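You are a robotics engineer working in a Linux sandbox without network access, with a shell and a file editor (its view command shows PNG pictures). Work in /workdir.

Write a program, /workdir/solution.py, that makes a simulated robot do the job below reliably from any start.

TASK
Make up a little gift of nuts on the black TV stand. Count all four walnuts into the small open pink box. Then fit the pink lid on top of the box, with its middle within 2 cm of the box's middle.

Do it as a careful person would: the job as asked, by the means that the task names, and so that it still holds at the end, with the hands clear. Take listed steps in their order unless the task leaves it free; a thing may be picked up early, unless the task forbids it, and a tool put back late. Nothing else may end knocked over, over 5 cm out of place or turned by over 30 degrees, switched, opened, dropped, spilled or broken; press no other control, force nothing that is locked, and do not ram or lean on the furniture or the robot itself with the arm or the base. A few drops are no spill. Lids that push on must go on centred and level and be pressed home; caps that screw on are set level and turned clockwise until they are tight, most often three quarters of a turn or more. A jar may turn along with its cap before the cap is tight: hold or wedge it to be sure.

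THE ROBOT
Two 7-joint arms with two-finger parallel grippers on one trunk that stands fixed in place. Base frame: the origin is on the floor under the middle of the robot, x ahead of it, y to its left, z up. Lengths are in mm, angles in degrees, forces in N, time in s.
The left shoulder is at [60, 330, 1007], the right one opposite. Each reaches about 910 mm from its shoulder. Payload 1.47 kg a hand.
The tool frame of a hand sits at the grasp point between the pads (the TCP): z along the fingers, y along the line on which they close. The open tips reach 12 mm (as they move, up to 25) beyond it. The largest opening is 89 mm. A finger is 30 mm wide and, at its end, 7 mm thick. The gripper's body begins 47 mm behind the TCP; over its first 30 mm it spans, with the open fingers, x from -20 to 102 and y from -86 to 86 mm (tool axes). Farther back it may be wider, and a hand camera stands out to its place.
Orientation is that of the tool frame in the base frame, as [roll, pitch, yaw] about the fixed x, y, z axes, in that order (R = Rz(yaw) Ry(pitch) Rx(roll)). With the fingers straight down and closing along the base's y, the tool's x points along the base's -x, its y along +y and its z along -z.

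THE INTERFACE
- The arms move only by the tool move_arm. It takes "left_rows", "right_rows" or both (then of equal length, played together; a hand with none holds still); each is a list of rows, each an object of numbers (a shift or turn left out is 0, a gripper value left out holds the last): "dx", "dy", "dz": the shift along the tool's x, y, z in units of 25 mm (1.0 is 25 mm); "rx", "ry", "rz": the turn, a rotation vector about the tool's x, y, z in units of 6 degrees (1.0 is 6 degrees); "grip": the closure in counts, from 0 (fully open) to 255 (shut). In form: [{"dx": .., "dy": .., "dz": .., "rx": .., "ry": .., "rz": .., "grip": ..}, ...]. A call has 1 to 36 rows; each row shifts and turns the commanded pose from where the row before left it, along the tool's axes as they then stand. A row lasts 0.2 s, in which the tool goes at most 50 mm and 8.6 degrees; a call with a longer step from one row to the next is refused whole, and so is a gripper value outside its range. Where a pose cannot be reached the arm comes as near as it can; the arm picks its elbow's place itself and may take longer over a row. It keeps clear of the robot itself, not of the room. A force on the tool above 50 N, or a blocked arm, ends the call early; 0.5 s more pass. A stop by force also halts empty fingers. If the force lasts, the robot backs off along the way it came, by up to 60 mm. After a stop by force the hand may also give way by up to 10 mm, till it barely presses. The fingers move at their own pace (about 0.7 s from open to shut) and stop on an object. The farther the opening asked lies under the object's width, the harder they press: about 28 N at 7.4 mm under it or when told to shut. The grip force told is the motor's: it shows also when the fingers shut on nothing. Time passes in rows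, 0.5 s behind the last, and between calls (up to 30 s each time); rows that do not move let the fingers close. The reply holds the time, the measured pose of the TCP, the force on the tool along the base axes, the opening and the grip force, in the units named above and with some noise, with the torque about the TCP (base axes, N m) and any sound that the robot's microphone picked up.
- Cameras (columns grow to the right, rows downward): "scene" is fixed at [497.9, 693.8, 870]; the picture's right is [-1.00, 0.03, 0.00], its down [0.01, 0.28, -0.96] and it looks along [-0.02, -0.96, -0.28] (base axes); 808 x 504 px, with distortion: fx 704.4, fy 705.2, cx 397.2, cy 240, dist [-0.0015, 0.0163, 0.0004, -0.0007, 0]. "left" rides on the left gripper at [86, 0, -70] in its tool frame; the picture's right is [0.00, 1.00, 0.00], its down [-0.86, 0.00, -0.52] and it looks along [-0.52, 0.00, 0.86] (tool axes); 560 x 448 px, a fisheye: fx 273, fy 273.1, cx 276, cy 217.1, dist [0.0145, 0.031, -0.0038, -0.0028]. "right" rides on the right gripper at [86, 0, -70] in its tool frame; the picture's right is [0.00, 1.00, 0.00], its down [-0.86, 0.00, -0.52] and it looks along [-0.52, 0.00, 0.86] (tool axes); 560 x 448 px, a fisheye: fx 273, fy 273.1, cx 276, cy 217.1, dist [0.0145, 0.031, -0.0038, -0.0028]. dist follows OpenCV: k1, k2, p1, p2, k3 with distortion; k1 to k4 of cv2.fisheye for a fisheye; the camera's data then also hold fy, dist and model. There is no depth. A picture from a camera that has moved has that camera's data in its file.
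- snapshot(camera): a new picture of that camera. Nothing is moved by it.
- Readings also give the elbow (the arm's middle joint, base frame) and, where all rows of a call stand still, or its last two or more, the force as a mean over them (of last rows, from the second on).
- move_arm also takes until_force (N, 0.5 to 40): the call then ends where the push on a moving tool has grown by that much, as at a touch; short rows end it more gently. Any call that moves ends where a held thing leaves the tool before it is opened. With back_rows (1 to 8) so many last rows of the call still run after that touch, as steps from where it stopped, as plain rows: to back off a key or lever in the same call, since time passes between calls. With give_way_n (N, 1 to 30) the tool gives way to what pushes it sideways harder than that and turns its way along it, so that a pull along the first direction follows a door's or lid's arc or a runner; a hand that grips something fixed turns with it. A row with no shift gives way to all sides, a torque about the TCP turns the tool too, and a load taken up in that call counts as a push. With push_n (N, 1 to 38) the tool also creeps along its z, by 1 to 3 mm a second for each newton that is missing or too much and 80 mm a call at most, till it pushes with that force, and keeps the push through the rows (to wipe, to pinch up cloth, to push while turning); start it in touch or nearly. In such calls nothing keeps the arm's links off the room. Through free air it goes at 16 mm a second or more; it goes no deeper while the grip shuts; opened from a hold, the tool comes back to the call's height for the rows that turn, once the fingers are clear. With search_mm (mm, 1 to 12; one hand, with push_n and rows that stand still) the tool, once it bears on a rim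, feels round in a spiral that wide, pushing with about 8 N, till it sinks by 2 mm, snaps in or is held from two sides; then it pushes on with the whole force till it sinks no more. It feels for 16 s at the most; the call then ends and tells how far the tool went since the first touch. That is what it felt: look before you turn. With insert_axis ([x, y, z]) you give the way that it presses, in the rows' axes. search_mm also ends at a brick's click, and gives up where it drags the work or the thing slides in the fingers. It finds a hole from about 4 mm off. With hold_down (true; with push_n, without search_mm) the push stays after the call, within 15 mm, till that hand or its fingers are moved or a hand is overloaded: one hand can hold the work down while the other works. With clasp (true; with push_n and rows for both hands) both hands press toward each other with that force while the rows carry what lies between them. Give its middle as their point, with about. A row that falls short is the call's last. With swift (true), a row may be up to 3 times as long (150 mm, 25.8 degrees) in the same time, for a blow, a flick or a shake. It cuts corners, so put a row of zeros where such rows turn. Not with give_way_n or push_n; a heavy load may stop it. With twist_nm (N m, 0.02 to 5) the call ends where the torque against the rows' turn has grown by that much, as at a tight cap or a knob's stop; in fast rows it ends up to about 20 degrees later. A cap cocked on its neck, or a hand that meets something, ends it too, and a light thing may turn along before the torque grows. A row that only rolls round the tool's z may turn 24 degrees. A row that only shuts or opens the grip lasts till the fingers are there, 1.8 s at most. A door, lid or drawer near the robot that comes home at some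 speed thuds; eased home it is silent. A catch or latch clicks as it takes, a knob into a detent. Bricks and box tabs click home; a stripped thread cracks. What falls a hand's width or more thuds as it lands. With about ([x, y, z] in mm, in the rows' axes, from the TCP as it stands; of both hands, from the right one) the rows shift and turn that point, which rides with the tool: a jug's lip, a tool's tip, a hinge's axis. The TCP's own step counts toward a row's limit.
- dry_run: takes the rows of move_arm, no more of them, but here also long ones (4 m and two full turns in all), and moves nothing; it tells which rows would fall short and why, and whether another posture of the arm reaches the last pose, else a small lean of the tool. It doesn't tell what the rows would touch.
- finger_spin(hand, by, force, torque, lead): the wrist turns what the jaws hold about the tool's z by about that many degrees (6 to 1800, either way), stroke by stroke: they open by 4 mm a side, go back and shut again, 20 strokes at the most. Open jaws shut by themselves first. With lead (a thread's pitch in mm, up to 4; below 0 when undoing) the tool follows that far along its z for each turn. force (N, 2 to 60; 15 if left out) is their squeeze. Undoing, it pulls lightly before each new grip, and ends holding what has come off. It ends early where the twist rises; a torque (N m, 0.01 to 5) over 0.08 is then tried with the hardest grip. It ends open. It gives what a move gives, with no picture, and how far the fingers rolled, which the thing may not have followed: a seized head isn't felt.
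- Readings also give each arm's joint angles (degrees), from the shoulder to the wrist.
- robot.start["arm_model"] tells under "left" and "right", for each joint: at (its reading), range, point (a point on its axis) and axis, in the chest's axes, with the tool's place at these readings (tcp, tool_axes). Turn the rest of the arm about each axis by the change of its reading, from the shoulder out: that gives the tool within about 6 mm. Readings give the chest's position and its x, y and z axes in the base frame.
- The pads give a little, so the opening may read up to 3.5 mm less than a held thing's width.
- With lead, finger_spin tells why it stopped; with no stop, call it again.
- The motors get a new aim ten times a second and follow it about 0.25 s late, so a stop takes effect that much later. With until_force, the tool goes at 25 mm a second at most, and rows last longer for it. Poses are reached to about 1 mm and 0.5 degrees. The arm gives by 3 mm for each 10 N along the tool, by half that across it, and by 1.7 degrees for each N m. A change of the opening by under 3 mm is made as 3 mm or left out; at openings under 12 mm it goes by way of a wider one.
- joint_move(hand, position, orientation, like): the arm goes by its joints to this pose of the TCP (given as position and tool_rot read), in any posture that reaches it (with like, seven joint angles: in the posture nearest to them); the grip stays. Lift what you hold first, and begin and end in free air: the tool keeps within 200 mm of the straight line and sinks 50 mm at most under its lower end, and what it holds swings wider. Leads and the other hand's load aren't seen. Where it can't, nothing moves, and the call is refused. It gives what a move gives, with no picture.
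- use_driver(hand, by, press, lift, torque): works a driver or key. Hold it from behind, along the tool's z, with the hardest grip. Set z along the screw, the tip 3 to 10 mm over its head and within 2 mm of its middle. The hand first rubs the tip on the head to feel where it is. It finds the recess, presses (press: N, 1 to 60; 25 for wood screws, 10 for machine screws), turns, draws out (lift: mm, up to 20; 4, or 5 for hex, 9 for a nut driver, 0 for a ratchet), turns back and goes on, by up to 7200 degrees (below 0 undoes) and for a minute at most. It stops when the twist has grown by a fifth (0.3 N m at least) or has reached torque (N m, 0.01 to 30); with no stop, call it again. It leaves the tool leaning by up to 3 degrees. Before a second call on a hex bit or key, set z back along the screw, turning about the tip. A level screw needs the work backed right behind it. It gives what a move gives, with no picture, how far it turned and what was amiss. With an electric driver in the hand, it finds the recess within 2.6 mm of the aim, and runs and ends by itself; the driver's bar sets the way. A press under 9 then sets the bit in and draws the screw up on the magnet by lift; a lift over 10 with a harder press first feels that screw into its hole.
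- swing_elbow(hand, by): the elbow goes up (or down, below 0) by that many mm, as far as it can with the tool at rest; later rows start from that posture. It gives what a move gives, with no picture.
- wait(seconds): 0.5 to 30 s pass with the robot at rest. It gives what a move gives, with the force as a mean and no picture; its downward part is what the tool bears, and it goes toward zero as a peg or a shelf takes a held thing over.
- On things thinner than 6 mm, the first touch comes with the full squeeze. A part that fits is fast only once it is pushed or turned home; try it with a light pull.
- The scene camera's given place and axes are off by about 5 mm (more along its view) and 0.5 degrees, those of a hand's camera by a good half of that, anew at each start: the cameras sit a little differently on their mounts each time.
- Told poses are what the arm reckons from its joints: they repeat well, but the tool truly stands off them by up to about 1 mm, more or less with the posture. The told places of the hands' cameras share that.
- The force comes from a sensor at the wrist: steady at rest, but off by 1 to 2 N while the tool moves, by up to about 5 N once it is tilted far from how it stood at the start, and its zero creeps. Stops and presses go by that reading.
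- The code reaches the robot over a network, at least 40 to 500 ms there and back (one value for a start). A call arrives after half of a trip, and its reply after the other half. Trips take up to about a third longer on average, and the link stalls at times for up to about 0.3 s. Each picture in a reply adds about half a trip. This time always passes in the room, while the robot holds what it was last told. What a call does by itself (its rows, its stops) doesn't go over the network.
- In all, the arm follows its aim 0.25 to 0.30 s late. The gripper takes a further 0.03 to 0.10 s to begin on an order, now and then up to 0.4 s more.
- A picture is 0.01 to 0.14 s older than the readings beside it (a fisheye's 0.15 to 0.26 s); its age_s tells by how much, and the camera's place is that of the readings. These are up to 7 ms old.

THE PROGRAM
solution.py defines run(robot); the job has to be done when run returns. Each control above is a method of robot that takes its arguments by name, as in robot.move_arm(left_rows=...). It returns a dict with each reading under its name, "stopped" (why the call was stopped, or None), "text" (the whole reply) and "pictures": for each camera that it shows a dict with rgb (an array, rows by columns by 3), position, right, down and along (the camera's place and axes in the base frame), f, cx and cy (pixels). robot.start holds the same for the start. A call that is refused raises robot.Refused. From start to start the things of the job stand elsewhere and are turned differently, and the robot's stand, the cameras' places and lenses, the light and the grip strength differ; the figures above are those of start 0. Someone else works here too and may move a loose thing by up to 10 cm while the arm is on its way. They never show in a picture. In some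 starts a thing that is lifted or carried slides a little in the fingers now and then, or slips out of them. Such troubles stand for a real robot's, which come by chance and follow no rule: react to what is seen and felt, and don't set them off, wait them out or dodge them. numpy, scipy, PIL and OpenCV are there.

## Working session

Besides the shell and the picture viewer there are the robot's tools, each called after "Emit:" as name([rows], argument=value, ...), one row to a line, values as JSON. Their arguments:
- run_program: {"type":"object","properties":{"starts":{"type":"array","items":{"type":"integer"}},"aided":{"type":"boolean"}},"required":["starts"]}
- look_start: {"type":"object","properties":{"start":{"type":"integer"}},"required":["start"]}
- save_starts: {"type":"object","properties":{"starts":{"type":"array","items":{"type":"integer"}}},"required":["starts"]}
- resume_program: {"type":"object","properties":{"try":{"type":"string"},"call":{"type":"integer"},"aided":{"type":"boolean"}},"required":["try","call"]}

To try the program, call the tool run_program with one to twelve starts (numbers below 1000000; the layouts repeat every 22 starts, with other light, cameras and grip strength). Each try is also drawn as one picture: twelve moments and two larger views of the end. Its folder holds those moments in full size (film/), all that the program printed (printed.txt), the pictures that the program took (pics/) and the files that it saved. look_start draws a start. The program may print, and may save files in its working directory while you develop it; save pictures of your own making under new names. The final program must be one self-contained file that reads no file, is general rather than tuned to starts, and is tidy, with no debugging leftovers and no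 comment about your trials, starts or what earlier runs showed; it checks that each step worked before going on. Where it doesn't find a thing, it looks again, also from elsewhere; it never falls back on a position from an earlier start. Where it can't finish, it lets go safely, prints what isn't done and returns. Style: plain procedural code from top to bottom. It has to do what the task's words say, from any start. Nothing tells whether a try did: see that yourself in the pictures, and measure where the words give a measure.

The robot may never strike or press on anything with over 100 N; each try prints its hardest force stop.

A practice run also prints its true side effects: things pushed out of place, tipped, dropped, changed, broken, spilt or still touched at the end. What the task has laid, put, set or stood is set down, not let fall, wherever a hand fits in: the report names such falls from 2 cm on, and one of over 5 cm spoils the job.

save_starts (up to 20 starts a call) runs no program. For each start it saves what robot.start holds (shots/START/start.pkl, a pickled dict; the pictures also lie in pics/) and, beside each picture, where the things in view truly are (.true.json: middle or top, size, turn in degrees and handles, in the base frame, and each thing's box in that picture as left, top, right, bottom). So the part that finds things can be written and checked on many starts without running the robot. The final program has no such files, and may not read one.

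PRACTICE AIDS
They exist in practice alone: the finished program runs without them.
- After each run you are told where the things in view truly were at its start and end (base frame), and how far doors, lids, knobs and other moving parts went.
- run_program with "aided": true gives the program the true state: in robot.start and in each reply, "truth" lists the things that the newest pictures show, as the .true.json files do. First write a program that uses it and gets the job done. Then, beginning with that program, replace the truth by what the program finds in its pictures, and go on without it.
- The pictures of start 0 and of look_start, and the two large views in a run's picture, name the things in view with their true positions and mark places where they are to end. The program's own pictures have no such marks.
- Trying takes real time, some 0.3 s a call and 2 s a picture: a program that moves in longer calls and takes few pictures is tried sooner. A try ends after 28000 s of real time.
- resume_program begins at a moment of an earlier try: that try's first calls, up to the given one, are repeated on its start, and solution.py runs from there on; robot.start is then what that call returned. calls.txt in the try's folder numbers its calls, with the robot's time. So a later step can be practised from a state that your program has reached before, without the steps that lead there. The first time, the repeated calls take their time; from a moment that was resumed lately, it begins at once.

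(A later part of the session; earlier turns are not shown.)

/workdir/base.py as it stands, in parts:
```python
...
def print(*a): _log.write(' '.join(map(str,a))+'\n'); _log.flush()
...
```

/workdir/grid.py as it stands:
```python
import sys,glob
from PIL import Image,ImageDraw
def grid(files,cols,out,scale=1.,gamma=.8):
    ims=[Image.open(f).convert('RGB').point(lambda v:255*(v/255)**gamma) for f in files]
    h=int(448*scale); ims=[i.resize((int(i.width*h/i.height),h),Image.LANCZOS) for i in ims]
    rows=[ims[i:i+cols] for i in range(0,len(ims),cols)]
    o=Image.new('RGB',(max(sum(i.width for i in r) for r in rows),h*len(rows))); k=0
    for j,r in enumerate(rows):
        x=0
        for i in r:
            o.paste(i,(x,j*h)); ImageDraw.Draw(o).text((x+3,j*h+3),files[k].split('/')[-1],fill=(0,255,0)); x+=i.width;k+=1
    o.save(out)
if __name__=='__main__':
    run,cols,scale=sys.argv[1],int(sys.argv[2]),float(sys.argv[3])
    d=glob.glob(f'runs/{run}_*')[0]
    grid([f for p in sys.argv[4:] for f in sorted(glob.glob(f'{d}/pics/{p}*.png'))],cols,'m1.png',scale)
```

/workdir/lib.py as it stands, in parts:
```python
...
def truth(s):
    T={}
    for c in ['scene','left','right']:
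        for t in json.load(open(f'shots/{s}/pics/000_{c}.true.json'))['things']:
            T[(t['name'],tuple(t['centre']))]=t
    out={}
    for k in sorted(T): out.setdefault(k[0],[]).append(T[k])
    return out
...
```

```bash
cd /workdir && cat src/d_vision.py src/e_things.py
```

```text
# ---------------------------------------------------------------- cameras

def make_view(name, picture):
    """A picture with its camera, its colour maps and a mask of what the robot itself does not hide."""
    frame = np.eye(4)
    axes = np.array([picture["right"], picture["down"], picture["along"]], float)
    frame[:3, :3] = Rotation.from_matrix(axes.T).as_matrix()
    frame[:3, 3] = picture["position"]
    rgb = cv2.GaussianBlur(np.asarray(picture["rgb"], np.float32), (0, 0), 0.7)
    some = rgb[::3, ::3].reshape(-1, 3)
    grey = some[(some.max(1) < 245) & (some.max(1) > 60) & (some.min(1) > 0.72 * some.max(1))]
    rgb /= np.median(grey / grey.mean(1, keepdims=True), 0)
    red, green, blue = np.moveaxis(rgb, -1, 0)
    view = {"name": name, "frame": frame, "rgb": rgb, "fisheye": picture["model"] == "fisheye",
            "focal": np.array([picture["f"], picture["fy"]], float), "dist": np.array(picture["dist"], float),
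            "centre": np.array([picture["cx"], picture["cy"]], float)}
    hue = (green - blue) / np.maximum(red - np.minimum(green, blue), 1)
    pink = (red > 1.35 * green + 6) & (red > 1.15 * blue) & (hue < 0.06)
    brightest = np.percentile((red - green)[pink], 90) if pink.any() else 0
    view["pink"] = pink & (red - green > max(22, 0.33 * brightest))
    view["tan"] = (red > 1.42 * blue + 4) & (hue > 0.25) & (hue < 0.72) & (red > 30)
    view["purple"] = (blue > 1.45 * green + 6) & (red > 1.12 * green) & (blue > red)
    view["free"] = free_mask(view)
    return view


def camera_frame(view, mount=None):
    if view["name"] not in HANDS:
        return view["frame"]
    return view["frame"] @ pose(*(world[view["name"]]["mount"] if mount is None else mount))


def project(view, points, mount=None):
    """Pixels of points (..., 3); points behind the camera land outside the picture."""
    frame = camera_frame(view, mount)
    local = (np.asarray(points, float) - frame[:3, 3]) @ frame[:3, :3]
    k = view["dist"]
    if view["fisheye"]:
        off = norm(local[..., :2]) + 1e-9
        angle = np.minimum(np.arctan2(off, local[..., 2]), 1.6)
        flat = local[..., :2] * (angle * np.polyval([k[3], k[2], k[1], k[0], 1], angle ** 2) / off)[..., None]
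    else:
        flat = np.clip(local[..., :2] / np.maximum(local[..., 2:], 1e-3), -1.2, 1.2)
        squared = (flat ** 2).sum(-1, keepdims=True)
        tangent = np.array([k[3], k[2]])
        flat = (flat * (np.polyval([k[4], k[1], k[0], 1], squared) + 2 * (flat @ tangent)[..., None])
                + tangent * squared)
    return view["centre"] + view["focal"] * flat


def sight_lines(view, pixels):
    """Unit directions of the rays through pixels (n, 2)."""
    pixels = np.asarray(pixels, float).reshape(-1, 1, 2)
    matrix = np.diag([*view["focal"], 1.0])
    matrix[:2, 2] = view["centre"]
    undistort = cv2.fisheye.undistortPoints if view["fisheye"] else cv2.undistortPoints
    flat = undistort(pixels, matrix, view["dist"][:4 if view["fisheye"] else 5]).reshape(-1, 2)
    rays = np.column_stack([flat, np.ones(len(flat))]) @ camera_frame(view)[:3, :3].T
    return rays / norm(rays)[:, None]


def at_height(eye, ray, height):
    return eye + ray * (height - eye[2]) / min(ray[2], -1e-3)


def sample(image, pixels):
    """The image's values at pixels (..., 2), zero outside it."""
    flat = np.reshape(pixels, (-1, 2)).astype(np.float32)
    grid = np.vstack([flat, np.zeros((1024 - len(flat) % 1024, 2), np.float32)]).reshape(-1, 1024, 2)
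    values = cv2.remap(np.asarray(image, np.float32), grid, None, cv2.INTER_LINEAR)
    return values.reshape(-1, *image.shape[2:])[:len(flat)].reshape(np.shape(pixels)[:-1] + image.shape[2:])


def free_mask(view):
    free = np.ones(view["rgb"].shape[:2], np.uint8)
    if view["fisheye"]:
        rows, columns = np.indices(free.shape)
        free[np.hypot(columns - view["centre"][0], rows - view["centre"][1]) > 1.05 * view["focal"][0]] = 0
    eye = camera_frame(view)[:3, 3]
    ring = np.linspace(0, 2 * np.pi, 12, endpoint=False)[:, None]
    for hand in HANDS:
        links, tool, _, _ = forward(hand, joints_now(hand)[None])
        balls = hand_balls(gap_now(hand), world[hand]["load"])
        centres = np.vstack([arm_balls(hand, links)[0], apply(tool[0], balls[:, :3])])
        for centre, radius in zip(centres, np.concatenate([ARM_BALLS[:, 4], balls[:, 3]]) + 4):
            way = centre - eye
            if norm(way) > 1.2 * radius and way @ view["frame"][:3, 2] > 0:
                across = np.linalg.svd(way[None])[2][1:] * radius / np.sqrt(1 - (radius / norm(way)) ** 2)
                outline = project(view, centre + np.cos(ring) * across[0] + np.sin(ring) * across[1])
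                cv2.fillPoly(free, [outline.astype(np.int32)], 0)
    return free


# ---------------------------------------------------------------- finding the furniture

def match_outline(views, height, outline, headings, middle, span, step):
    """Where a level outline best follows the pictures' edges. Returns its pose and a score."""
    half = int(norm(outline).max() / step) + 3
    reach_px = int(span / step)
    ticks = np.arange(-half - reach_px, half + reach_px + 1) * step
    x, y = np.meshgrid(middle[0] + ticks, middle[1] + ticks)
    plane = np.stack([x, y, 0 * x + height], -1)
    edges = np.zeros(x.shape + (2,), np.float32)
    for view in views:
        pixels = project(view, plane)
        light = cv2.GaussianBlur(np.log(sample(view["rgb"], pixels).max(-1) + 12), (0, 0), 1.1)
        slope = cv2.Sobel(light, cv2.CV_32F, 1, 0) + 1j * cv2.Sobel(light, cv2.CV_32F, 0, 1)
        line = slope ** 2 / (np.abs(slope) + 1e-6) / (np.abs(slope) + 0.4)
        free = cv2.erode((sample(view["free"], pixels) > 0.99).astype(np.uint8), np.ones((7, 7)))
        edges += np.dstack([line.real, line.imag]) * free[..., None]
    best = (-np.inf, None)
    for angle in headings:
        corners = outline @ pose(yaw=angle)[:2, :2].T / step + half
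        pattern = np.zeros((2 * half + 1, 2 * half + 1, 2), np.float32)
        for first, second in zip(corners, np.roll(corners, -1, 0)):
            across = 2 * np.arctan2(*(second - first)[::-1]) + np.pi
            ends = [tuple(np.round(16 * corner).astype(int).tolist()) for corner in (first, second)]
            cv2.line(pattern, *ends, (np.cos(across), np.sin(across)), 1, cv2.LINE_8, 4)
        scores = cv2.matchTemplate(edges, pattern, cv2.TM_CCORR) / (pattern ** 2).sum()
        _, score, _, (i, j) = cv2.minMaxLoc(scores)
        if score > best[0]:
            best = (score, pose(middle[0] + (i - reach_px) * step, middle[1] + (j - reach_px) * step, 0, angle))
    return best[1], best[0]


def find_stand(views):
    middle = np.array([184.0, 0.0])
    frame, _ = match_outline(views, TOP, STAND_OUTLINE - middle, np.arange(-90, 90, 2.0), (600, 0), 600, 7.0)
    turns = heading(frame) + np.arange(-2.5, 2.6, 0.25)
    frame, score = match_outline(views, TOP, STAND_OUTLINE - middle, turns, frame[:2, 3], 20, 2.0)
    return frame @ pose(*-middle), score


def find_bowl(views):
    turn = np.linspace(0, 2 * np.pi, 48, endpoint=False)
    circle = (BOWL_RADIUS - 2) * np.stack([np.cos(turn), np.sin(turn)], 1)
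    frame, _ = match_outline(views, BOWL_RIM, circle, [0], apply(world["stand"], [(184, 0, 0)])[0], 380, 4.0)
    frame, score = match_outline(views, BOWL_RIM, circle, [0], frame[:2, 3], 12, 2.0)
    return frame[:3, 3], score


def find_ball(views):
    """The paperweight, or None if no picture shows it."""
    found = []
    for view in views:
        count, _, stats, middles = cv2.connectedComponentsWithStats(view["purple"].astype(np.uint8))
        for i in np.flatnonzero(stats[1:count, cv2.CC_STAT_AREA] > 80) + 1:
            eye = camera_frame(view)[:3, 3]
            point = at_height(eye, sight_lines(view, middles[i])[0], TOP + 31)
            whole = np.pi * (BALL_RADIUS * view["focal"][0] / norm(point - eye)) ** 2
            if inside_stand(point) > 0:
                found.append((min(stats[i, cv2.CC_STAT_AREA] / whole, 0.9) / norm(point - eye), point))
    return max(found, key=lambda item: item[0])[1] if found else None


# ---------------------------------------------------------------- finding box, lid and walnuts

def block_edges(size, count):
    """Points along a block's edges, with each edge's direction and the normals of its two faces."""
    points, along, first, second = [], [], [], []
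    for axis in range(3):
        for one, two in zip(*combinations((-1, 1), (-1, 1))):
            way, face, other = np.roll(np.eye(3), -axis, 0) * [[1], [one], [two]]
            for share in np.linspace(-0.42, 0.42, max(2, round(count * size[axis] / 80))):
                points.append((way * share + (face + other) / 2) * size + (0, 0, size[2] / 2))
                along.append(way)
                first.append(face)
                second.append(other)
    return np.array(points), np.array(along), np.array(first), np.array(second)


def hits_block(frames, size, eye, points):
    """Whether the rays from the eye through points (m, 3), given in each block's frame, meet the block."""
    eye = apply(inverse(frames), [eye])
    way = points - eye + 1e-9
    low = (np.array([-0.5, -0.5, 0]) * size - eye) / way
    high = (np.array([0.5, 0.5, 1]) * size - eye) / way
    return np.minimum(low, high).max(-1) < np.maximum(low, high).min(-1)


def without_block(view, frame, size):
    """The view with a block's silhouette masked out."""
    if frame is None:
        return view
    pixels = project(view, apply(frame @ pose(z=-3), block_edges(size + 6, 12)[0]))
    return dict(view, free=cv2.fillConvexPoly(view["free"].copy(), cv2.convexHull(pixels.astype(np.int32)), 0))


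def silhouette_scores(views, frames, size):
    """How well blocks at the given poses explain the pink in the pictures, and how much of them is in view."""
    points, _, first, second = block_edges(size, 4)
    x, y = combinations((-0.25, 0.25), (-0.25, 0.25))
    inner = np.vstack([points - 4 * (first + second), np.stack([x, y, 0 * x + 1], 1) * size])
    outer = points + 5 * (first + second)
    score, seen = np.zeros(len(frames)), np.zeros(len(frames))
    for view in views:
        vote = np.dstack([(2 * view["pink"] - 1) * view["free"], view["free"]])
        beside = ~hits_block(frames, size + (4, 4, 2), camera_frame(view)[:3, 3], outer)
        within = sample(vote, project(view, apply(frames, inner))).mean(1)
        around = (sample(vote, project(view, apply(frames, outer))) * beside[..., None]).sum(1)
        around /= np.maximum(beside.sum(1), 1)[:, None]
        score += (within[:, 0] - around[:, 0]) / 2
        seen += (within[:, 1] + around[:, 1]) / 2
    return score, seen


def search_block(views, size, height):
    """Search the whole stand for the box or lid. Returns its rough pose, or None, and a score."""
    x, y = combinations(np.arange(0, 370, 8), np.arange(-412, 413, 8))
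    spots = apply(world["stand"], np.stack([x, y, 0 * x + height], 1))
    votes = sum(sample(view["pink"] * view["free"], project(view, spots + (0, 0, size[2] * 0.9))) for view in views)
    spots = spots[(votes > 0.5) & (inside_stand(spots) > 10)]
    if not len(spots):
        return None, 0.0
    frames = pose(*spots.T[:, :, None], np.arange(0, 180, 15)).reshape(-1, 4, 4)
    scores, _ = silhouette_scores(views, frames, size)
    frames = frames[np.argsort(-scores)[:12]]
    for step in (4, 2):
        x, y, yaw = combinations((-step, 0, step), (-step, 0, step), (-1.2 * step, 0, 1.2 * step))
        frames = (frames[:, None] @ pose(x, y, 0, yaw)).reshape(-1, 4, 4)
        scores, seen = silhouette_scores(views, frames, size)
        frames = frames[np.argsort(-scores)[:6]]
    best = np.argmax(scores)
    return (frames[0], scores[best]) if scores[best] > max(0.25, 0.4 * seen[best]) else (None, 0.0)


def search_box_and_lid(views):
    """Both are the same pink, so each is sought first in turn and the better pair is kept."""
    pairs = []
    for sizes in ((BOX, LID), (LID, BOX)):
        first, first_score = search_block(views, sizes[0], TOP)
        second, second_score = search_block([without_block(view, first, sizes[0]) for view in views], sizes[1], TOP)
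        pairs.append((first_score + second_score, (first, second) if sizes[0] is BOX else (second, first)))
    return max(pairs, key=lambda pair: pair[0])[1]


def trace_outline(view, frame, size, span, mount):
    """Find the block's outline near where it is expected.

    Returns the points of the block, the pixels found for them, the normals there and how many were tried.
    """
    points, along, first, second = block_edges(size, 22)
    to_eye = apply(inverse(frame), [camera_frame(view, mount)[:3, 3]]) - points
    outline = ((first * to_eye).sum(1) > 0) != ((second * to_eye).sum(1) > 0)
    points, along, outward = points[outline], along[outline], (first + second)[outline]
    pixels, ahead, outside = (project(view, apply(frame, points + step), mount) for step in (0, along, outward))
    normals = (ahead - pixels)[:, ::-1] * (1, -1)
    normals *= (np.sign((normals * (outside - pixels)).sum(1)) / (norm(normals) + 1e-9))[:, None]
    steps = np.arange(-span - 2, span + 2.1, 0.5)
    lines = pixels[:, None] + normals[:, None] * steps[:, None]
    tried = sample(view["free"], lines).min(1) > 0.5
    chroma = sample(view["rgb"][..., 0] - view["rgb"][..., 1], lines)
    drop = chroma[:, :-6] - chroma[:, 6:]
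    rows, peak = np.arange(len(points)), drop[:, 1:-1].argmax(1) + 1
    before, top, after = (drop[rows, peak + k] for k in (-1, 0, 1))
    offset = steps[peak + 3] + 0.25 * np.clip((after - before) / (2 * top - before - after + 1e-6), -1, 1)
    found = pixels + normals * offset[:, None]
    good = (tried & (top > 0.3 * chroma[rows, peak]) & (top > 12) & (top >= np.maximum(before, after))
            & (sample(view["pink"], found - 2 * normals) > 0.3))
    return points[good], found[good], normals[good], tried.sum()


def fit_block(views, frame, size, freedom, mount_freedom=1e-3):
    """Refine a block's pose on its outline in one hand's pictures.

    freedom gives how far it may be off in x, y, z, yaw, pitch and roll. Returns the pose, the camera's
    mount correction, and the pose's uncertainty in the same six terms (infinite if the block is not there).
    """
    mount = world[views[0]["name"]]["mount"]
    spread = np.concatenate([freedom, mount_freedom * np.array([3.0, 3.0, 3.0, 0.35, 0.35, 0.35])])
    guess = np.zeros(12)

    def misses(values, traces):
        change = values * spread
        moved = frame @ pose(*change[:6])
        return np.concatenate([((project(view, apply(moved, points), mount + change[6:]) - found) * normals).sum(1)
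                               for view, (points, found, normals, _) in zip(views, traces)])

    def costs(values, traces, scale):
        return np.concatenate([scale * np.arcsinh(misses(values, traces) / scale), values])

    for span in (14, 8, 4, 3):
        change = guess * spread
        traces = [trace_outline(view, frame @ pose(*change[:6]), size, span, mount + change[6:]) for view in views]
        result = least_squares(costs, guess, args=(traces, span / 6), max_nfev=15)
        guess = result.x
    agreeing = (np.abs(misses(guess, traces)) < 1.3).sum()
    doubt = np.sqrt(np.diag(np.linalg.inv(result.jac.T @ result.jac)))[:6] * spread[:6]
    if agreeing < max(16, 0.5 * sum(trace[3] for trace in traces)):
        doubt += np.inf
    return frame @ pose(*(guess * spread)[:6]), mount + (guess * spread)[6:], doubt


def nut_rays(view):
    """Rays to the walnuts that a picture shows on the stand, each with how much of a whole walnut it shows."""
    eye = camera_frame(view)[:3, 3]
    edge = np.vstack([np.linspace(a, b, 30) for a, b in zip(STAND_OUTLINE, np.roll(STAND_OUTLINE, -1, 0))])
    edge = apply(world["stand"], np.column_stack([edge, np.full(len(edge), TOP)]))
    region = cv2.fillPoly(np.zeros_like(view["free"]), [project(view, edge).astype(np.int32)], 1)
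    mask = cv2.morphologyEx((view["tan"] * region).astype(np.uint8), cv2.MORPH_CLOSE, np.ones((3, 3)))
    depth = cv2.distanceTransform(mask, cv2.DIST_L2, 5)
    pixels = np.stack([columns, rows], 1)
    discs = []
    while depth.max() > 3 and len(discs) < 12:
        _, inner, _, middle = cv2.minMaxLoc(depth)
        point = at_height(eye, sight_lines(view, middle)[0], NUT_LEVELS[0])
        radius = view["focal"][0] * 16 / norm(point - eye)
        if 0.5 * radius < inner < 1.6 * radius:
            discs.append((middle, radius))
        cv2.circle(depth, middle, int(max(1.45 * min(radius, 1.3 * inner), inner) + 1), 0, -1)
    found = []
    for middle, radius in discs:
        distance = norm(pixels - middle)
        nearest = np.min([norm(pixels - other) for other, _ in discs], 0)
        own = pixels[(distance < 1.5 * radius) & (distance <= nearest)]
        found.append((sight_lines(view, own.mean(0))[0], len(own) / (np.pi * radius ** 2)))
    return found


def through_opening(eye, ray):
    local = apply(inverse(world["box"]), [at_height(eye, ray, RIM)])[0]
    return bool((np.abs(local[:2]) < BOX[:2] / 2).all())
```

```bash
cd /workdir && cat base.py e6.py; cat f1.py vlib.py; cat lib.py
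```

```text
import numpy as np, pickle
from scipy.spatial.transform import Rotation as Rot
ST={}
def note(r,tag=''):
    ST.update({k:v for k,v in r.items() if k not in('pictures',)})
    return r
def pose(h):
    return np.array(ST[h+'_position'],float),Rot.from_euler('xyz',ST[h+'_tool_rot'],degrees=True).as_matrix()
def ori(yaw,tilt=0,lean=None):
    "x axis heading yaw; hand leans (wrist side) toward heading lean"
    c,s=np.cos(np.radians(yaw)),np.sin(np.radians(yaw))
    R=np.array([[c,s,0],[s,-c,0],[0,0,-1.]])
    if lean is None: lean=yaw+180
    a=np.radians(lean); return Rot.from_rotvec(np.radians(tilt)*np.array([-np.sin(a),np.cos(a),0])).as_matrix()@R
def mkrows(p,R,way,mm,deg):
    rows=[]
    for q,Q in way:
        q=np.array(q,float);w=Rot.from_matrix(R.T@Q).as_rotvec()
        n=int(max(1,np.ceil(np.linalg.norm(q-p)/mm),np.ceil(np.degrees(np.linalg.norm(w))/deg)))
        d=(q-p)/n; S=Rot.from_rotvec(w/n).as_matrix()
        for i in range(n):
            t=R.T@d/25; r=np.degrees(w/n)/6
            rows.append(dict(zip(['dx','dy','dz','rx','ry','rz'],map(float,[*t,*r])))); R=R@S
        p=q
    return rows
def show(h,tag,r):
    print(tag,'t',r['time_s'],r[h+'_position'],r[h+'_tool_rot'],'F',r[h+'_wrist_force'],'T',r[h+'_torque'],'gap',r[h+'_finger_gap'],r[h+'_finger_force'],'q',r[h+'_joint angles'],r['stopped'],list(r.get('pictures',{})))
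def go(robot,h,way,mm=35,deg=7,tag='',**k):
    rows=mkrows(*pose(h),way,mm,deg)
    for i in range(0,len(rows),36):
        r=note(robot.move_arm(**{h+'_rows':rows[i:i+36]},**k)); show(h,tag,r)
        if r['stopped']: break
    return r
def grip(robot,h,g,n=1):
    r=note(robot.move_arm(**{h+'_rows':[{'grip':g}]*n})); show(h,'grip %s'%g,r); return r
def snap(robot,c):
    r=note(robot.snapshot(camera=c)); return r
def things(name): return [t for t in ST['truth'] if t['name']==name]
def tell(*names):
    for t in ST.get('truth',[]):
        if t['name'] in names: print('   ',t['name'],t['centre'],t['yaw'],t['tilt'],t['foot_top_z'])
def rotm(a,t):
    a=np.asarray(a)/np.linalg.norm(a); K=np.array([[0,-a[2],a[1]],[a[2],0,-a[0]],[-a[1],a[0],0]]); return np.eye(3)+np.sin(t)*K+(1-np.cos(t))*K@K
def fk(m,q):
    R=np.eye(3);t=np.array([0,0,1007.]);P=[];A=[]
    for i in range(7):
        p=np.array(m['point'][i]);a=np.array(m['axis'][i]); P.append(R@p+t);A.append(R@a)
        Ri=rotm(a,np.radians(q[i]-m['at'][i])); t=t+R@(p-Ri@p); R=R@Ri
    return R@np.array(m['tcp'])+t,R@np.array(m['tool_axes']).T,np.array(P),np.array(A)
def ik(h,pt,Rt,q,q3=None):
    m=ST['arm_model'][h]; q=np.array(q,float)
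    for i in range(300):
        p,R,P,A=fk(m,q); J=np.vstack([np.cross(A,p-P).T/200,A.T]); e=np.r_[(pt-p)/200,Rot.from_matrix(Rt@R.T).as_rotvec()]
        if q3 is not None: J=np.vstack([J,np.eye(7)[2]]); e=np.r_[e,np.radians(q3-q[2])]
        d=np.degrees(J.T@np.linalg.solve(J@J.T+1e-4*np.eye(len(e)),e)); q+=d*min(1,5/(1e-9+abs(d).max()))
    return q,np.linalg.norm(e)*200
def jq(robot,h,q,tag=''):
    p,R,_,_=fk(ST['arm_model'][h],q)
    try:
        r=note(robot.joint_move(hand=h,position=p.tolist(),orientation=Rot.from_matrix(R).as_euler('xyz',degrees=True).tolist(),like=list(map(float,q))))
    except robot.Refused as e:
        print(tag,'REFUSED',e); return None
    print('   want',np.round(q,1).tolist()); show(h,tag,r); return r
def jm(robot,h,p,R,tag='',q3=None,seed=None):
    q,e=ik(h,np.array(p,float),R,ST[h+'_joint angles'] if seed is None else seed,q3)
    if e>1: print('IK fail',tag,e); return
    return jq(robot,h,q,tag)
def aim(cam,at,upish=(0,0,1)):
    al=np.array(at,float)-cam; al/=np.linalg.norm(al); rt=np.cross(al,upish); rt/=np.linalg.norm(rt); dn=np.cross(al,rt)
    C=np.array([[0,1,0],[-.855,0,-.518],[-.518,0,.855]]); R=np.array([rt,dn,al]).T@C
    u,_,v=np.linalg.svd(R);R=u@v
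    return np.array(cam)-R@[86,0,-70],R
_log=open('log.txt','w')
def print(*a): _log.write(' '.join(map(str,a))+'\n'); _log.flush()
def show(h,tag,r):
    print(tag,r[h+'_position'],r[h+'_tool_rot'],'F',r[h+'_wrist_force'],'gap',r[h+'_finger_gap'],r[h+'_finger_force'],(r['stopped'] or '')[:60])
def run(robot):
    note(robot.start)
    h='left'
    jm(robot,h,(400,200,720),ori(180),'a',q3=-20)
    jm(robot,h,(400,200,720),ori(277),'a',q3=-20)
    jm(robot,h,(523,127,620),ori(-73),'a',q3=-28)
    grip(robot,h,145)
    for w,ox,oy,tilt in [(0,0,0,0),(0,0,4,0),(0,0,8,0),(0,0,11,0),(0,12,0,0),(0,16,0,0),(20,0,0,0),(40,0,0,0),(90,0,0,0),(0,8,0,15),(0,15,0,25),(0,15,0,35)]:
        snap(robot,'left');bx=things('bead box')[0]; yaw=bx['yaw']+90+w; R0=ori(yaw); R=ori(yaw,tilt)
        c=np.array([*bx['centre'][:2],0])+R0[:,0]*ox+R0[:,1]*oy
        print('TEST',w,ox,oy,tilt,bx['centre'],bx['yaw'])
        e=c+[0,0,480]-R[:,2]*25
        d=R[:,2] if tilt==0 else (R[:,2]*.5+[0,0,-.5])
        go(robot,h,[(e-d*75,R)],tag='   over')
        r=go(robot,h,[(e+d*10,R)],mm=2.5,tag='   in',until_force=2.5);p,R=pose(h);print('   tip z',(p+R[:,2]*24.5)[2].round(1))
        if (w,ox,oy,tilt)in[(0,0,0,0),(0,15,0,25)]: snap(robot,'scene');snap(robot,'left')
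        go(robot,h,[(e-d*75,R)],mm=15,tag='   out')
    grip(robot,h,110)
    jm(robot,h,(513,-27,600),ori(53),'a',q3=-28)
    for c,w,deep,off in [((513,-27),53,4,12),((580,-14),45,1,-12)]:
        grip(robot,h,110)
        go(robot,h,[((*c,600),ori(w))],tag='above');snap(robot,'left')
        go(robot,h,[((*c,512-deep),ori(w))],mm=15,tag='down',until_force=5);snap(robot,'left')
        grip(robot,h,255);snap(robot,'left')
        go(robot,h,[((*c,600),ori(w))],tag='up');snap(robot,'left');tell('walnut');bx=things('bead box')[0];yaw=bx['yaw']+90
        b=np.array([*bx['centre'][:2],0])+ori(yaw)[:,0]*off
        go(robot,h,[(b+[0,0,600],ori(yaw))],tag='over');snap(robot,'left')
        go(robot,h,[(b+[0,0,565],ori(yaw))],tag='over')
        r=go(robot,h,[(b+[0,0,495],ori(yaw))],mm=2,tag='in',until_force=2.5);snap(robot,'left');snap(robot,'scene');tell('walnut','bead box')
        p,R=pose(h)
        go(robot,h,[(p+[0,0,4],R)],tag='ease')
        r=grip(robot,h,int((89.4-r['left_finger_gap']-4)/.3535));print(r['text'][-200:]);snap(robot,'left');tell('walnut','bead box')
        go(robot,h,[(b+[0,0,600],ori(yaw))],mm=15,tag='out');snap(robot,'left');tell('walnut','bead box')
import sys,time,lib,numpy as np
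for f in('a_head','b_geometry','c_plan'): exec(open(f'src/{f}.py').read())
def joints_now(h): return np.array(world['reading'][h+'_joint angles'],float)
def setup(s):
    d=lib.load(s);T=lib.truth(s);R,t=lib.room(s); world['reading']=d
    for h in HANDS: set_up_arm(h,d)
    M=np.eye(4);M[:3,:3]=R;M[:3,3]=t
    world['stand']=M@pose(421.4,-176.7,0,-23.55); world['bowl']=R@[487,-420,0]+t; world['ball']=R@[370,-384,0]+t
    world['nuts']=[np.array(n['centre'],float) for n in T['walnut']]
    for k,n in(('box','bead box'),('lid','bead box lid')): world[k]=pose(*T[n][0]['centre'][:2],TOP,T[n][0]['yaw'])
    return d
def desc(p):
    if p is None: return '   ----      '
    e=Rotation.from_matrix(p['poses'][-1][:3,:3]).as_euler('xyz',degrees=True)
    return '%3.0f t%3.0f s%2.0f '%(p['cost'],-e[1],wrap(e[0]-180))
if __name__=='__main__':
  for s in range(22):
    d=setup(s); t0=time.time()
    for h in HANDS:
        links,tool,_,_=forward(h,joints_now(h)[None]); c0=min(clearance(arm_balls(h,links),ARM_BALLS[:,4],furniture())[0],hand_clearance(h,tool,hand_balls(OPEN),furniture())[0])
        nuts=sorted(world['nuts'],key=lambda n:norm((n-world['bowl'])[:2])); all_=world['nuts']; o=''
        for i,n in enumerate(nuts):
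            world['nuts']=nuts[:i+1]; o+=desc(plan_nut_pick(h,n))+'|'
        world['nuts']=[]
        r=plan_nut_release(h,np.array([0,0,16.6]),34,np.array([0,12]))
        l=plan_lid_move(h,both_ways(world['lid']),both_ways(shifted(world['box'],(0,0,LID_HOME+4-TOP))),loose_things([world['lid']]))
        world['nuts']=all_
        print(s,h[0],'c0 %3.0f'%c0,o,'rel',desc(r),r and '%.0f'%(apply(r['poses'][-1],[[0,0,16.6]])[0,2]-479),'lid',l and '%.0f t%.0f o%.0f'%(l['cost'],l['tilt'],l['offset']),'%.0fs'%(time.time()-t0),flush=True)
import sys,time,lib,numpy as np
from PIL import Image
for f in('a_head','b_geometry','c_plan','d_vision','e_things'): exec(open(f'src/{f}.py').read())
def joints_now(h): return np.array(world['reading'][h+'_joint angles'],float)
def gap_now(h): return world['reading'][h+'_finger_gap']
def begin(s):
    d=lib.load(s); world['reading']=d
    for h in HANDS: set_up_arm(h,d)
    R,t=lib.room(s); M=np.eye(4);M[:3,:3]=R;M[:3,3]=t
    T={**lib.truth(s%22),**lib.truth(s)}; T.setdefault('tablet case',T['bead box']); tr={'stand':M@pose(421.4,-176.7,0,-23.55),'bowl':R@[487,-420,0]+t,'ball':R@[370,-384,491]+t,'nuts':[np.array(n['centre'],float) for n in T['walnut']]}
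    for k,n in(('box','bead box'),('lid','bead box lid'),('tablet','tablet case')): tr[k]=pose(*T[n][0]['centre'][:2],TOP,T[n][0]['yaw'])
    return [make_view(c,d['pictures'][c]) for c in('scene','left','right')],tr
import pickle,json,numpy as np,cv2
from scipy.spatial.transform import Rotation as Rot
def load(s): return pickle.load(open(f'shots/{s}/start.pkl','rb'))
def truth(s):
    T={}
    for c in ['scene','left','right']:
        for t in json.load(open(f'shots/{s}/pics/000_{c}.true.json'))['things']:
            T[(t['name'],tuple(t['centre']))]=t
    out={}
    for k in sorted(T): out.setdefault(k[0],[]).append(T[k])
    return out
def axes(p):
    A=np.array([p['right'],p['down'],p['along']],float)
    u,_,v=np.linalg.svd(A); return u@v
def project(p,P):
    P=np.asarray(P,float); c=(P-np.asarray(p['position']))@axes(p).T
    x,y,z=c[...,0],c[...,1],c[...,2]; k=p['dist']
    if p['model']=='fisheye':
        r=np.hypot(x,y)+1e-9; t=np.arctan2(r,z); t2=t*t
        s=t*(1+t2*(k[0]+t2*(k[1]+t2*(k[2]+t2*k[3]))))/r
        u,v=x*s,y*s
        u=np.where(t>1.45,1e4,u)
    else:
        z=np.maximum(z,1e-3);a,b=x/z,y/z; r2=a*a+b*b; s=1+r2*(k[0]+r2*(k[1]+r2*k[4]))
        u=a*s+2*k[2]*a*b+k[3]*(r2+2*a*a); v=b*s+k[2]*(r2+2*b*b)+2*k[3]*a*b
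    return np.stack([p['cx']+p['f']*u,p['cy']+p['fy']*v],-1)
def rays(p,uv):
    uv=np.asarray(uv,float); a=(uv[...,0]-p['cx'])/p['f']; b=(uv[...,1]-p['cy'])/p['fy']; k=p['dist']
    if p['model']=='fisheye':
        rd=np.hypot(a,b)+1e-9; t=rd.copy()
        for _ in range(12):
            t2=t*t; t=rd/(1+t2*(k[0]+t2*(k[1]+t2*(k[2]+t2*k[3]))))
        d=np.stack([a/rd*np.sin(t),b/rd*np.sin(t),np.cos(t)],-1)
    else:
        x,y=a.copy(),b.copy()
        for _ in range(8):
            r2=x*x+y*y; s=1+r2*(k[0]+r2*(k[1]+r2*k[4]))
            x,y=(a-2*k[2]*x*y-k[3]*(r2+2*x*x))/s,(b-k[2]*(r2+2*y*y)-2*k[3]*x*y)/s
        d=np.stack([x,y,np.ones_like(x)],-1); d/=np.linalg.norm(d,axis=-1,keepdims=True)
    return d@axes(p)
def hit(p,uv,z):
    d=rays(p,uv); o=np.asarray(p['position']); return o+d*((z-o[2])/d[...,2])[...,None]
def room(s):
    "base<-room transform (room = start 0 base)"
    b=truth(s%22)['pedestal bowl'][0]; R=Rot.from_euler('z',b['yaw']+114,degrees=True).as_matrix()
    t=np.array(b['centre'])-R@np.array([487,-420,537.]); return R,t
def inroom(s,p):
    R,t=room(s); q=dict(p); q['position']=R.T@(np.array(p['position'])-t)
    for k in ['right','down','along']: q[k]=R.T@np.array(p[k])
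    return q
def ortho(p,z,x0,x1,y0,y1,mm=1.):
    xs=np.arange(x1,x0,-mm); ys=np.arange(y1,y0,-mm)
    X,Y=np.meshgrid(xs,ys,indexing='ij'); uv=project(p,np.stack([X,Y,np.full_like(X,z)],-1)).astype(np.float32)
    return cv2.remap(p['rgb'],uv[...,0],uv[...,1],cv2.INTER_LINEAR)
import glob as _g
from PIL import Image
def pic(run,name):
    f=_g.glob(f'runs/{run}_*/pics/{name}*.png')[0] if '/' not in name else name
    p=json.load(open(f[:-4]+'.json')); p['rgb']=np.array(Image.open(f).convert('RGB'))
    for k in('position','right','down','along','dist'): p[k]=np.array(p[k],float)
    return p
```

```bash
cd /workdir && cat t9.py && python t9.py 0 7 2 11 && ls runs runs/* | head -80
```

```text
import sys
from grid import grid
ss=list(map(int,sys.argv[1:]))
grid([f'shots/{s}/pics/000_{c}.png' for s in ss for c in('scene','left','right')],6,'m1.png',.72)
runs:
003_start11
004_start11
005_start11
006_start11
006_start121
006_start33
006_start55
006_start77
006_start99
007_start11
008_start11

runs/003_start11:
calls.txt
film
film.png
pics
printed.txt
solution.py

runs/004_start11:
calls.txt
film
film.png
pics
printed.txt
solution.py

runs/005_start11:
calls.txt
film
film.png
pics
printed.txt
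solution.py

runs/006_start11:
calls.txt
film
film.png
pics
printed.txt
solution.py

runs/006_start121:
calls.txt
film
film.png
pics
printed.txt
solution.py

runs/006_start33:
calls.txt
film
film.png
pics
printed.txt
solution.py

runs/006_start55:
calls.txt
film
film.png
pics
printed.txt
solution.py

runs/006_start77:
calls.txt
film
film.png
pics
printed.txt
solution.py

runs/006_start99:
calls.txt
film
```

View /workdir/m1.png

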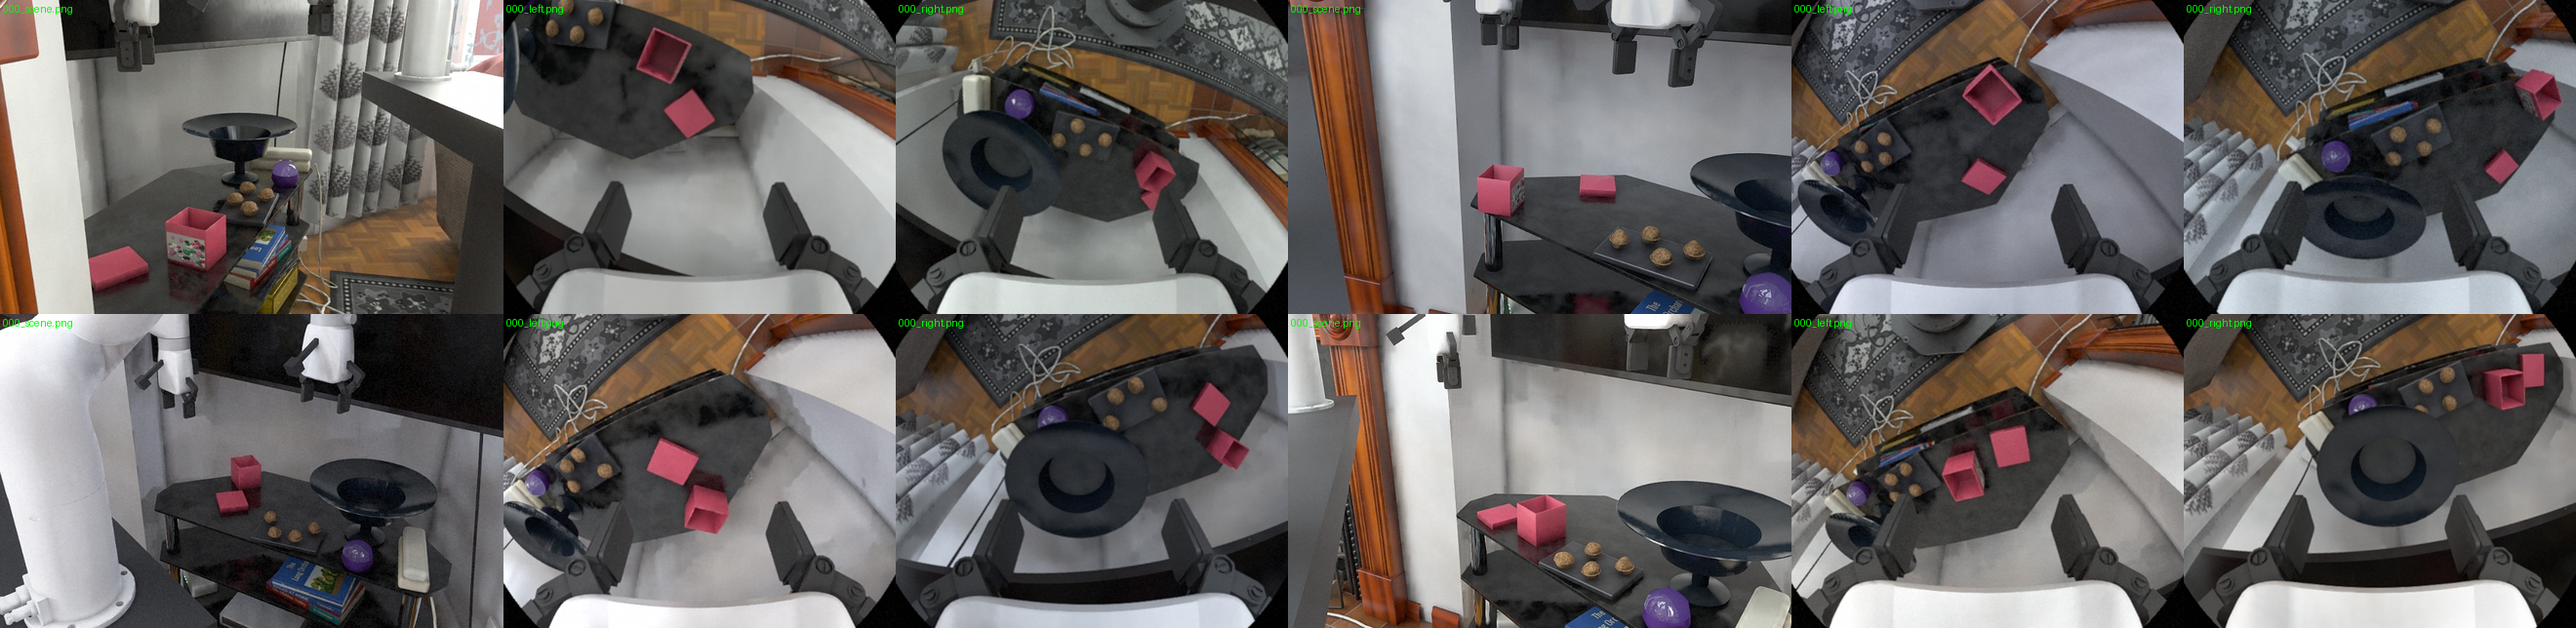

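```bash
cd /workdir && cat e5.py; ls runs/007_start11 runs/008_start11; tail -60 runs/007_start11/printed.txt | cut -c1-260; python - <<'E'
import lib
T=lib.truth(0)
for k,v in T.items(): print(k,[(t['centre'],t['size'],t['yaw']) for t in v])
E
```

```text
def run(robot):
    note(robot.start)
    h='left'
    jm(robot,h,(400,200,720),ori(180),'a',q3=-20)
    jm(robot,h,(400,200,720),ori(277),'a',q3=-20)
    jm(robot,h,(480,50,620),ori(-37),'a',q3=-28)
    for c,w,deep,off in [((513,-27),-37,5,15),((580,-14),-45,2,-15)]:
        grip(robot,h,110)
        go(robot,h,[((*c,600),ori(w))],tag='above');snap(robot,'left')
        go(robot,h,[((*c,512-deep),ori(w))],mm=15,tag='down',until_force=5);snap(robot,'left')
        grip(robot,h,255);snap(robot,'left')
        go(robot,h,[((*c,600),ori(w))],tag='up');snap(robot,'left');tell('walnut')
        b=np.array([523,127,0])+ori(-73)[:,0]*off
        go(robot,h,[(b+[0,0,600],ori(-73))],tag='over');snap(robot,'left')
        go(robot,h,[(b+[0,0,565],ori(-73))],tag='over')
        r=go(robot,h,[(b+[0,0,495],ori(-73))],mm=2,tag='in',until_force=2.5);snap(robot,'left');snap(robot,'scene');tell('walnut','bead box')
        p,R=pose(h)
        go(robot,h,[(p+[0,0,4],R)],tag='ease')
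        r=grip(robot,h,int((89.4-r['left_finger_gap']-5)/.3535));print(r['text'][-200:]);snap(robot,'left');tell('walnut','bead box')
        go(robot,h,[(b+[0,0,600],ori(-73))],mm=15,tag='out');snap(robot,'left');tell('walnut','bead box')
    grip(robot,h,0)
    jm(robot,h,(460,237,600),ori(14),'above',q3=-20)
    go(robot,h,[((460,237,480),ori(14))],mm=15,tag='down',until_force=6)
    grip(robot,h,255)
    go(robot,h,[((460,237,600),ori(14))],mm=20,tag='up')
    jm(robot,h,(523,127,575),ori(17),'over',q3=-28)
    snap(robot,'left'); b=things('bead box')[0]; l=things('bead box lid')[0];p,R=pose(h)
    tell('bead box lid','bead box')
    inhand=R.T@(np.array(l['centre'])-[0,0,8]-p)
    Rb=ori(b['yaw']+180); ex,ey=Rb[:,0],Rb[:,1]
    top=np.array([*b['centre'][:2],536.])+2*ex+2*ey
    low=np.array([42,37,0.])
    def at(off,z,a):
        Q=Rb@Rot.from_rotvec([a,-a,0],degrees=True).as_matrix()
        corner=top+Rb@low+off*(ex+ey)+[0,0,z]
        return corner-Q@low-Q@inhand,Q
    for args,f in [((4,6,4),0),((4,-3.5,4),3),((-4,-3.5,4),5),((-4,-3.5,0),5),((-4,-12,0),10)]:
        go(robot,h,[at(*args)],mm=1.5 if f else 10,deg=1,tag=str(args),**({'until_force':f} if f else {}));snap(robot,'left');tell('bead box lid','bead box')
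    grip(robot,h,0);p,R=pose(h)
    go(robot,h,[(p+[0,0,35],R)],mm=10,tag='lift');snap(robot,'left');tell('bead box lid','bead box')
    grip(robot,h,200)
    for f in (4,15,25,35):
        go(robot,h,[(p*[1,1,0]+[0,0,545],R)],mm=2,tag='press%d'%f,until_force=f);snap(robot,'left');tell('bead box lid','bead box');print(ST['text'][-300:])
    go(robot,h,[(p+[0,0,60],R)],mm=10,tag='lift');snap(robot,'left');snap(robot,'scene');tell('bead box lid','bead box')
runs/007_start11:
calls.txt
film
film.png
log.txt
pics
printed.txt
solution.py

runs/008_start11:
calls.txt
film
film.png
log.txt
pics
printed.txt
solution.py
bead box [([569.0, -20.0, 498.0], [82.0, 72.0, 76.0], 153.0)]
bead box lid [([707.0, 25.0, 468.0], [90.0, 80.0, 16.0], 36.0)]
glass paperweight [([370.0, -384.0, 491.0], [72.0, 72.0, 62.0], -114.0)]
pedestal bowl [([487.0, -420.0, 537.0], [300.0, 292.0, 155.0], -114.0)]
tablet case [([470.0, -226.0, 466.0], [170.0, 110.0, 12.0], -106.0)]
walnut [([430.0, -240.0, 487.0], [36.0, 31.0, 30.0], 180.0), ([470.0, -290.0, 487.0], [36.0, 31.0, 30.0], 180.0), ([470.0, -170.0, 487.0], [36.0, 31.0, 30.0], 180.0), ([500.0, -220.0, 487.0], [36.0, 31.0, 30.0], 180.0)]
```

```bash
cd /workdir && cat runs/007_start11/calls.txt | cut -c1-200 | head -30; cat v1.py v2.py grid.py; ls runs/007_start11/pics | head -20
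```

```text
1 1.4 s joint_move
2 4.1 s joint_move
3 5.7 s joint_move
4 6.9 s move_arm
5 8.1 s move_arm
6 8.2 s snapshot
7 11.3 s move_arm
8 11.4 s snapshot
9 12.6 s move_arm
10 12.7 s snapshot
11 13.7 s move_arm
12 13.8 s snapshot
13 15.8 s move_arm
14 15.8 s snapshot
15 16.9 s move_arm
16 24.2 s move_arm
17 24.2 s snapshot
18 24.4 s snapshot
19 25.2 s move_arm
20 26.2 s move_arm
21 26.3 s snapshot
22 28.5 s move_arm
23 28.5 s snapshot
24 29.8 s move_arm
25 31.6 s move_arm
26 31.6 s snapshot
27 35.4 s move_arm
28 35.5 s snapshot
29 36.7 s move_arm
30 36.8 s snapshot
from vlib import *
np.set_printoptions(suppress=True,precision=0)
for s in range(40):
    V,tr=begin(s); o=''
    for W in (V,V[1:]):
        f,sc=find_stand(W); world['stand']=f; e=inverse(tr['stand'])@f
        b,sb=find_bowl(W); A=inverse(tr['stand'])[:3,:3]
        o+=' | stand %4.0f %4.0f %4.1f %.2f bowl %4.0f %4.0f %.2f'%(*e[:2,3],heading(e),sc,*(A@(b-tr['bowl']))[:2],sb)
    print(s,o)
from vlib import *
def err(f,t): return (999,0) if f is None else (apart(f,t),abs(wrap(heading(f)-heading(t),180)))
for s in range(40):
    V,tr=begin(s); world['stand']=tr['stand']; o=''
    for nm,W in(('slr',V),('sl',V[:2]),('sr',V[::2]),('lr',V[1:]),('l',V[1:2]),('s',V[:1])):
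        b,l=search_box_and_lid(W); eb,el=err(b,tr['box']),err(l,tr['lid'])
        if max(eb[0],el[0])>(12 if 's' not in nm or len(nm)>2 else 35) or max(eb[1],el[1])>12: o+=' %s box %.0f/%.0f lid %.0f/%.0f;'%(nm,*eb,*el)
    for v in V:
        d=[min(norm(at_height(v['frame'][:3,3],r,487)-n) for n in tr['nuts']) for r,a in nut_rays(v)]
        o+=' %s%d'%(v['name'][0],len(d))+''.join(' FALSE%.0f'%x for x in d if x>50)
    print(s,o,flush=True)
import sys,glob
from PIL import Image,ImageDraw
def grid(files,cols,out,scale=1.,gamma=.8):
    ims=[Image.open(f).convert('RGB').point(lambda v:255*(v/255)**gamma) for f in files]
    h=int(448*scale); ims=[i.resize((int(i.width*h/i.height),h),Image.LANCZOS) for i in ims]
    rows=[ims[i:i+cols] for i in range(0,len(ims),cols)]
    o=Image.new('RGB',(max(sum(i.width for i in r) for r in rows),h*len(rows))); k=0
    for j,r in enumerate(rows):
        x=0
        for i in r:
            o.paste(i,(x,j*h)); ImageDraw.Draw(o).text((x+3,j*h+3),files[k].split('/')[-1],fill=(0,255,0)); x+=i.width;k+=1
    o.save(out)
if __name__=='__main__':
    run,cols,scale=sys.argv[1],int(sys.argv[2]),float(sys.argv[3])
    d=glob.glob(f'runs/{run}_*')[0]
    grid([f for p in sys.argv[4:] for f in sorted(glob.glob(f'{d}/pics/{p}*.png'))],cols,'m1.png',scale)
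000_left.json
000_left.png
000_right.json
000_right.png
000_scene.json
000_scene.png
007_left.json
007_left.png
010_left.json
010_left.png
012_left.json
012_left.png
014_left.json
014_left.png
016_left.json
016_left.png
021_left.json
021_left.png
022_scene.json
022_scene.png
```

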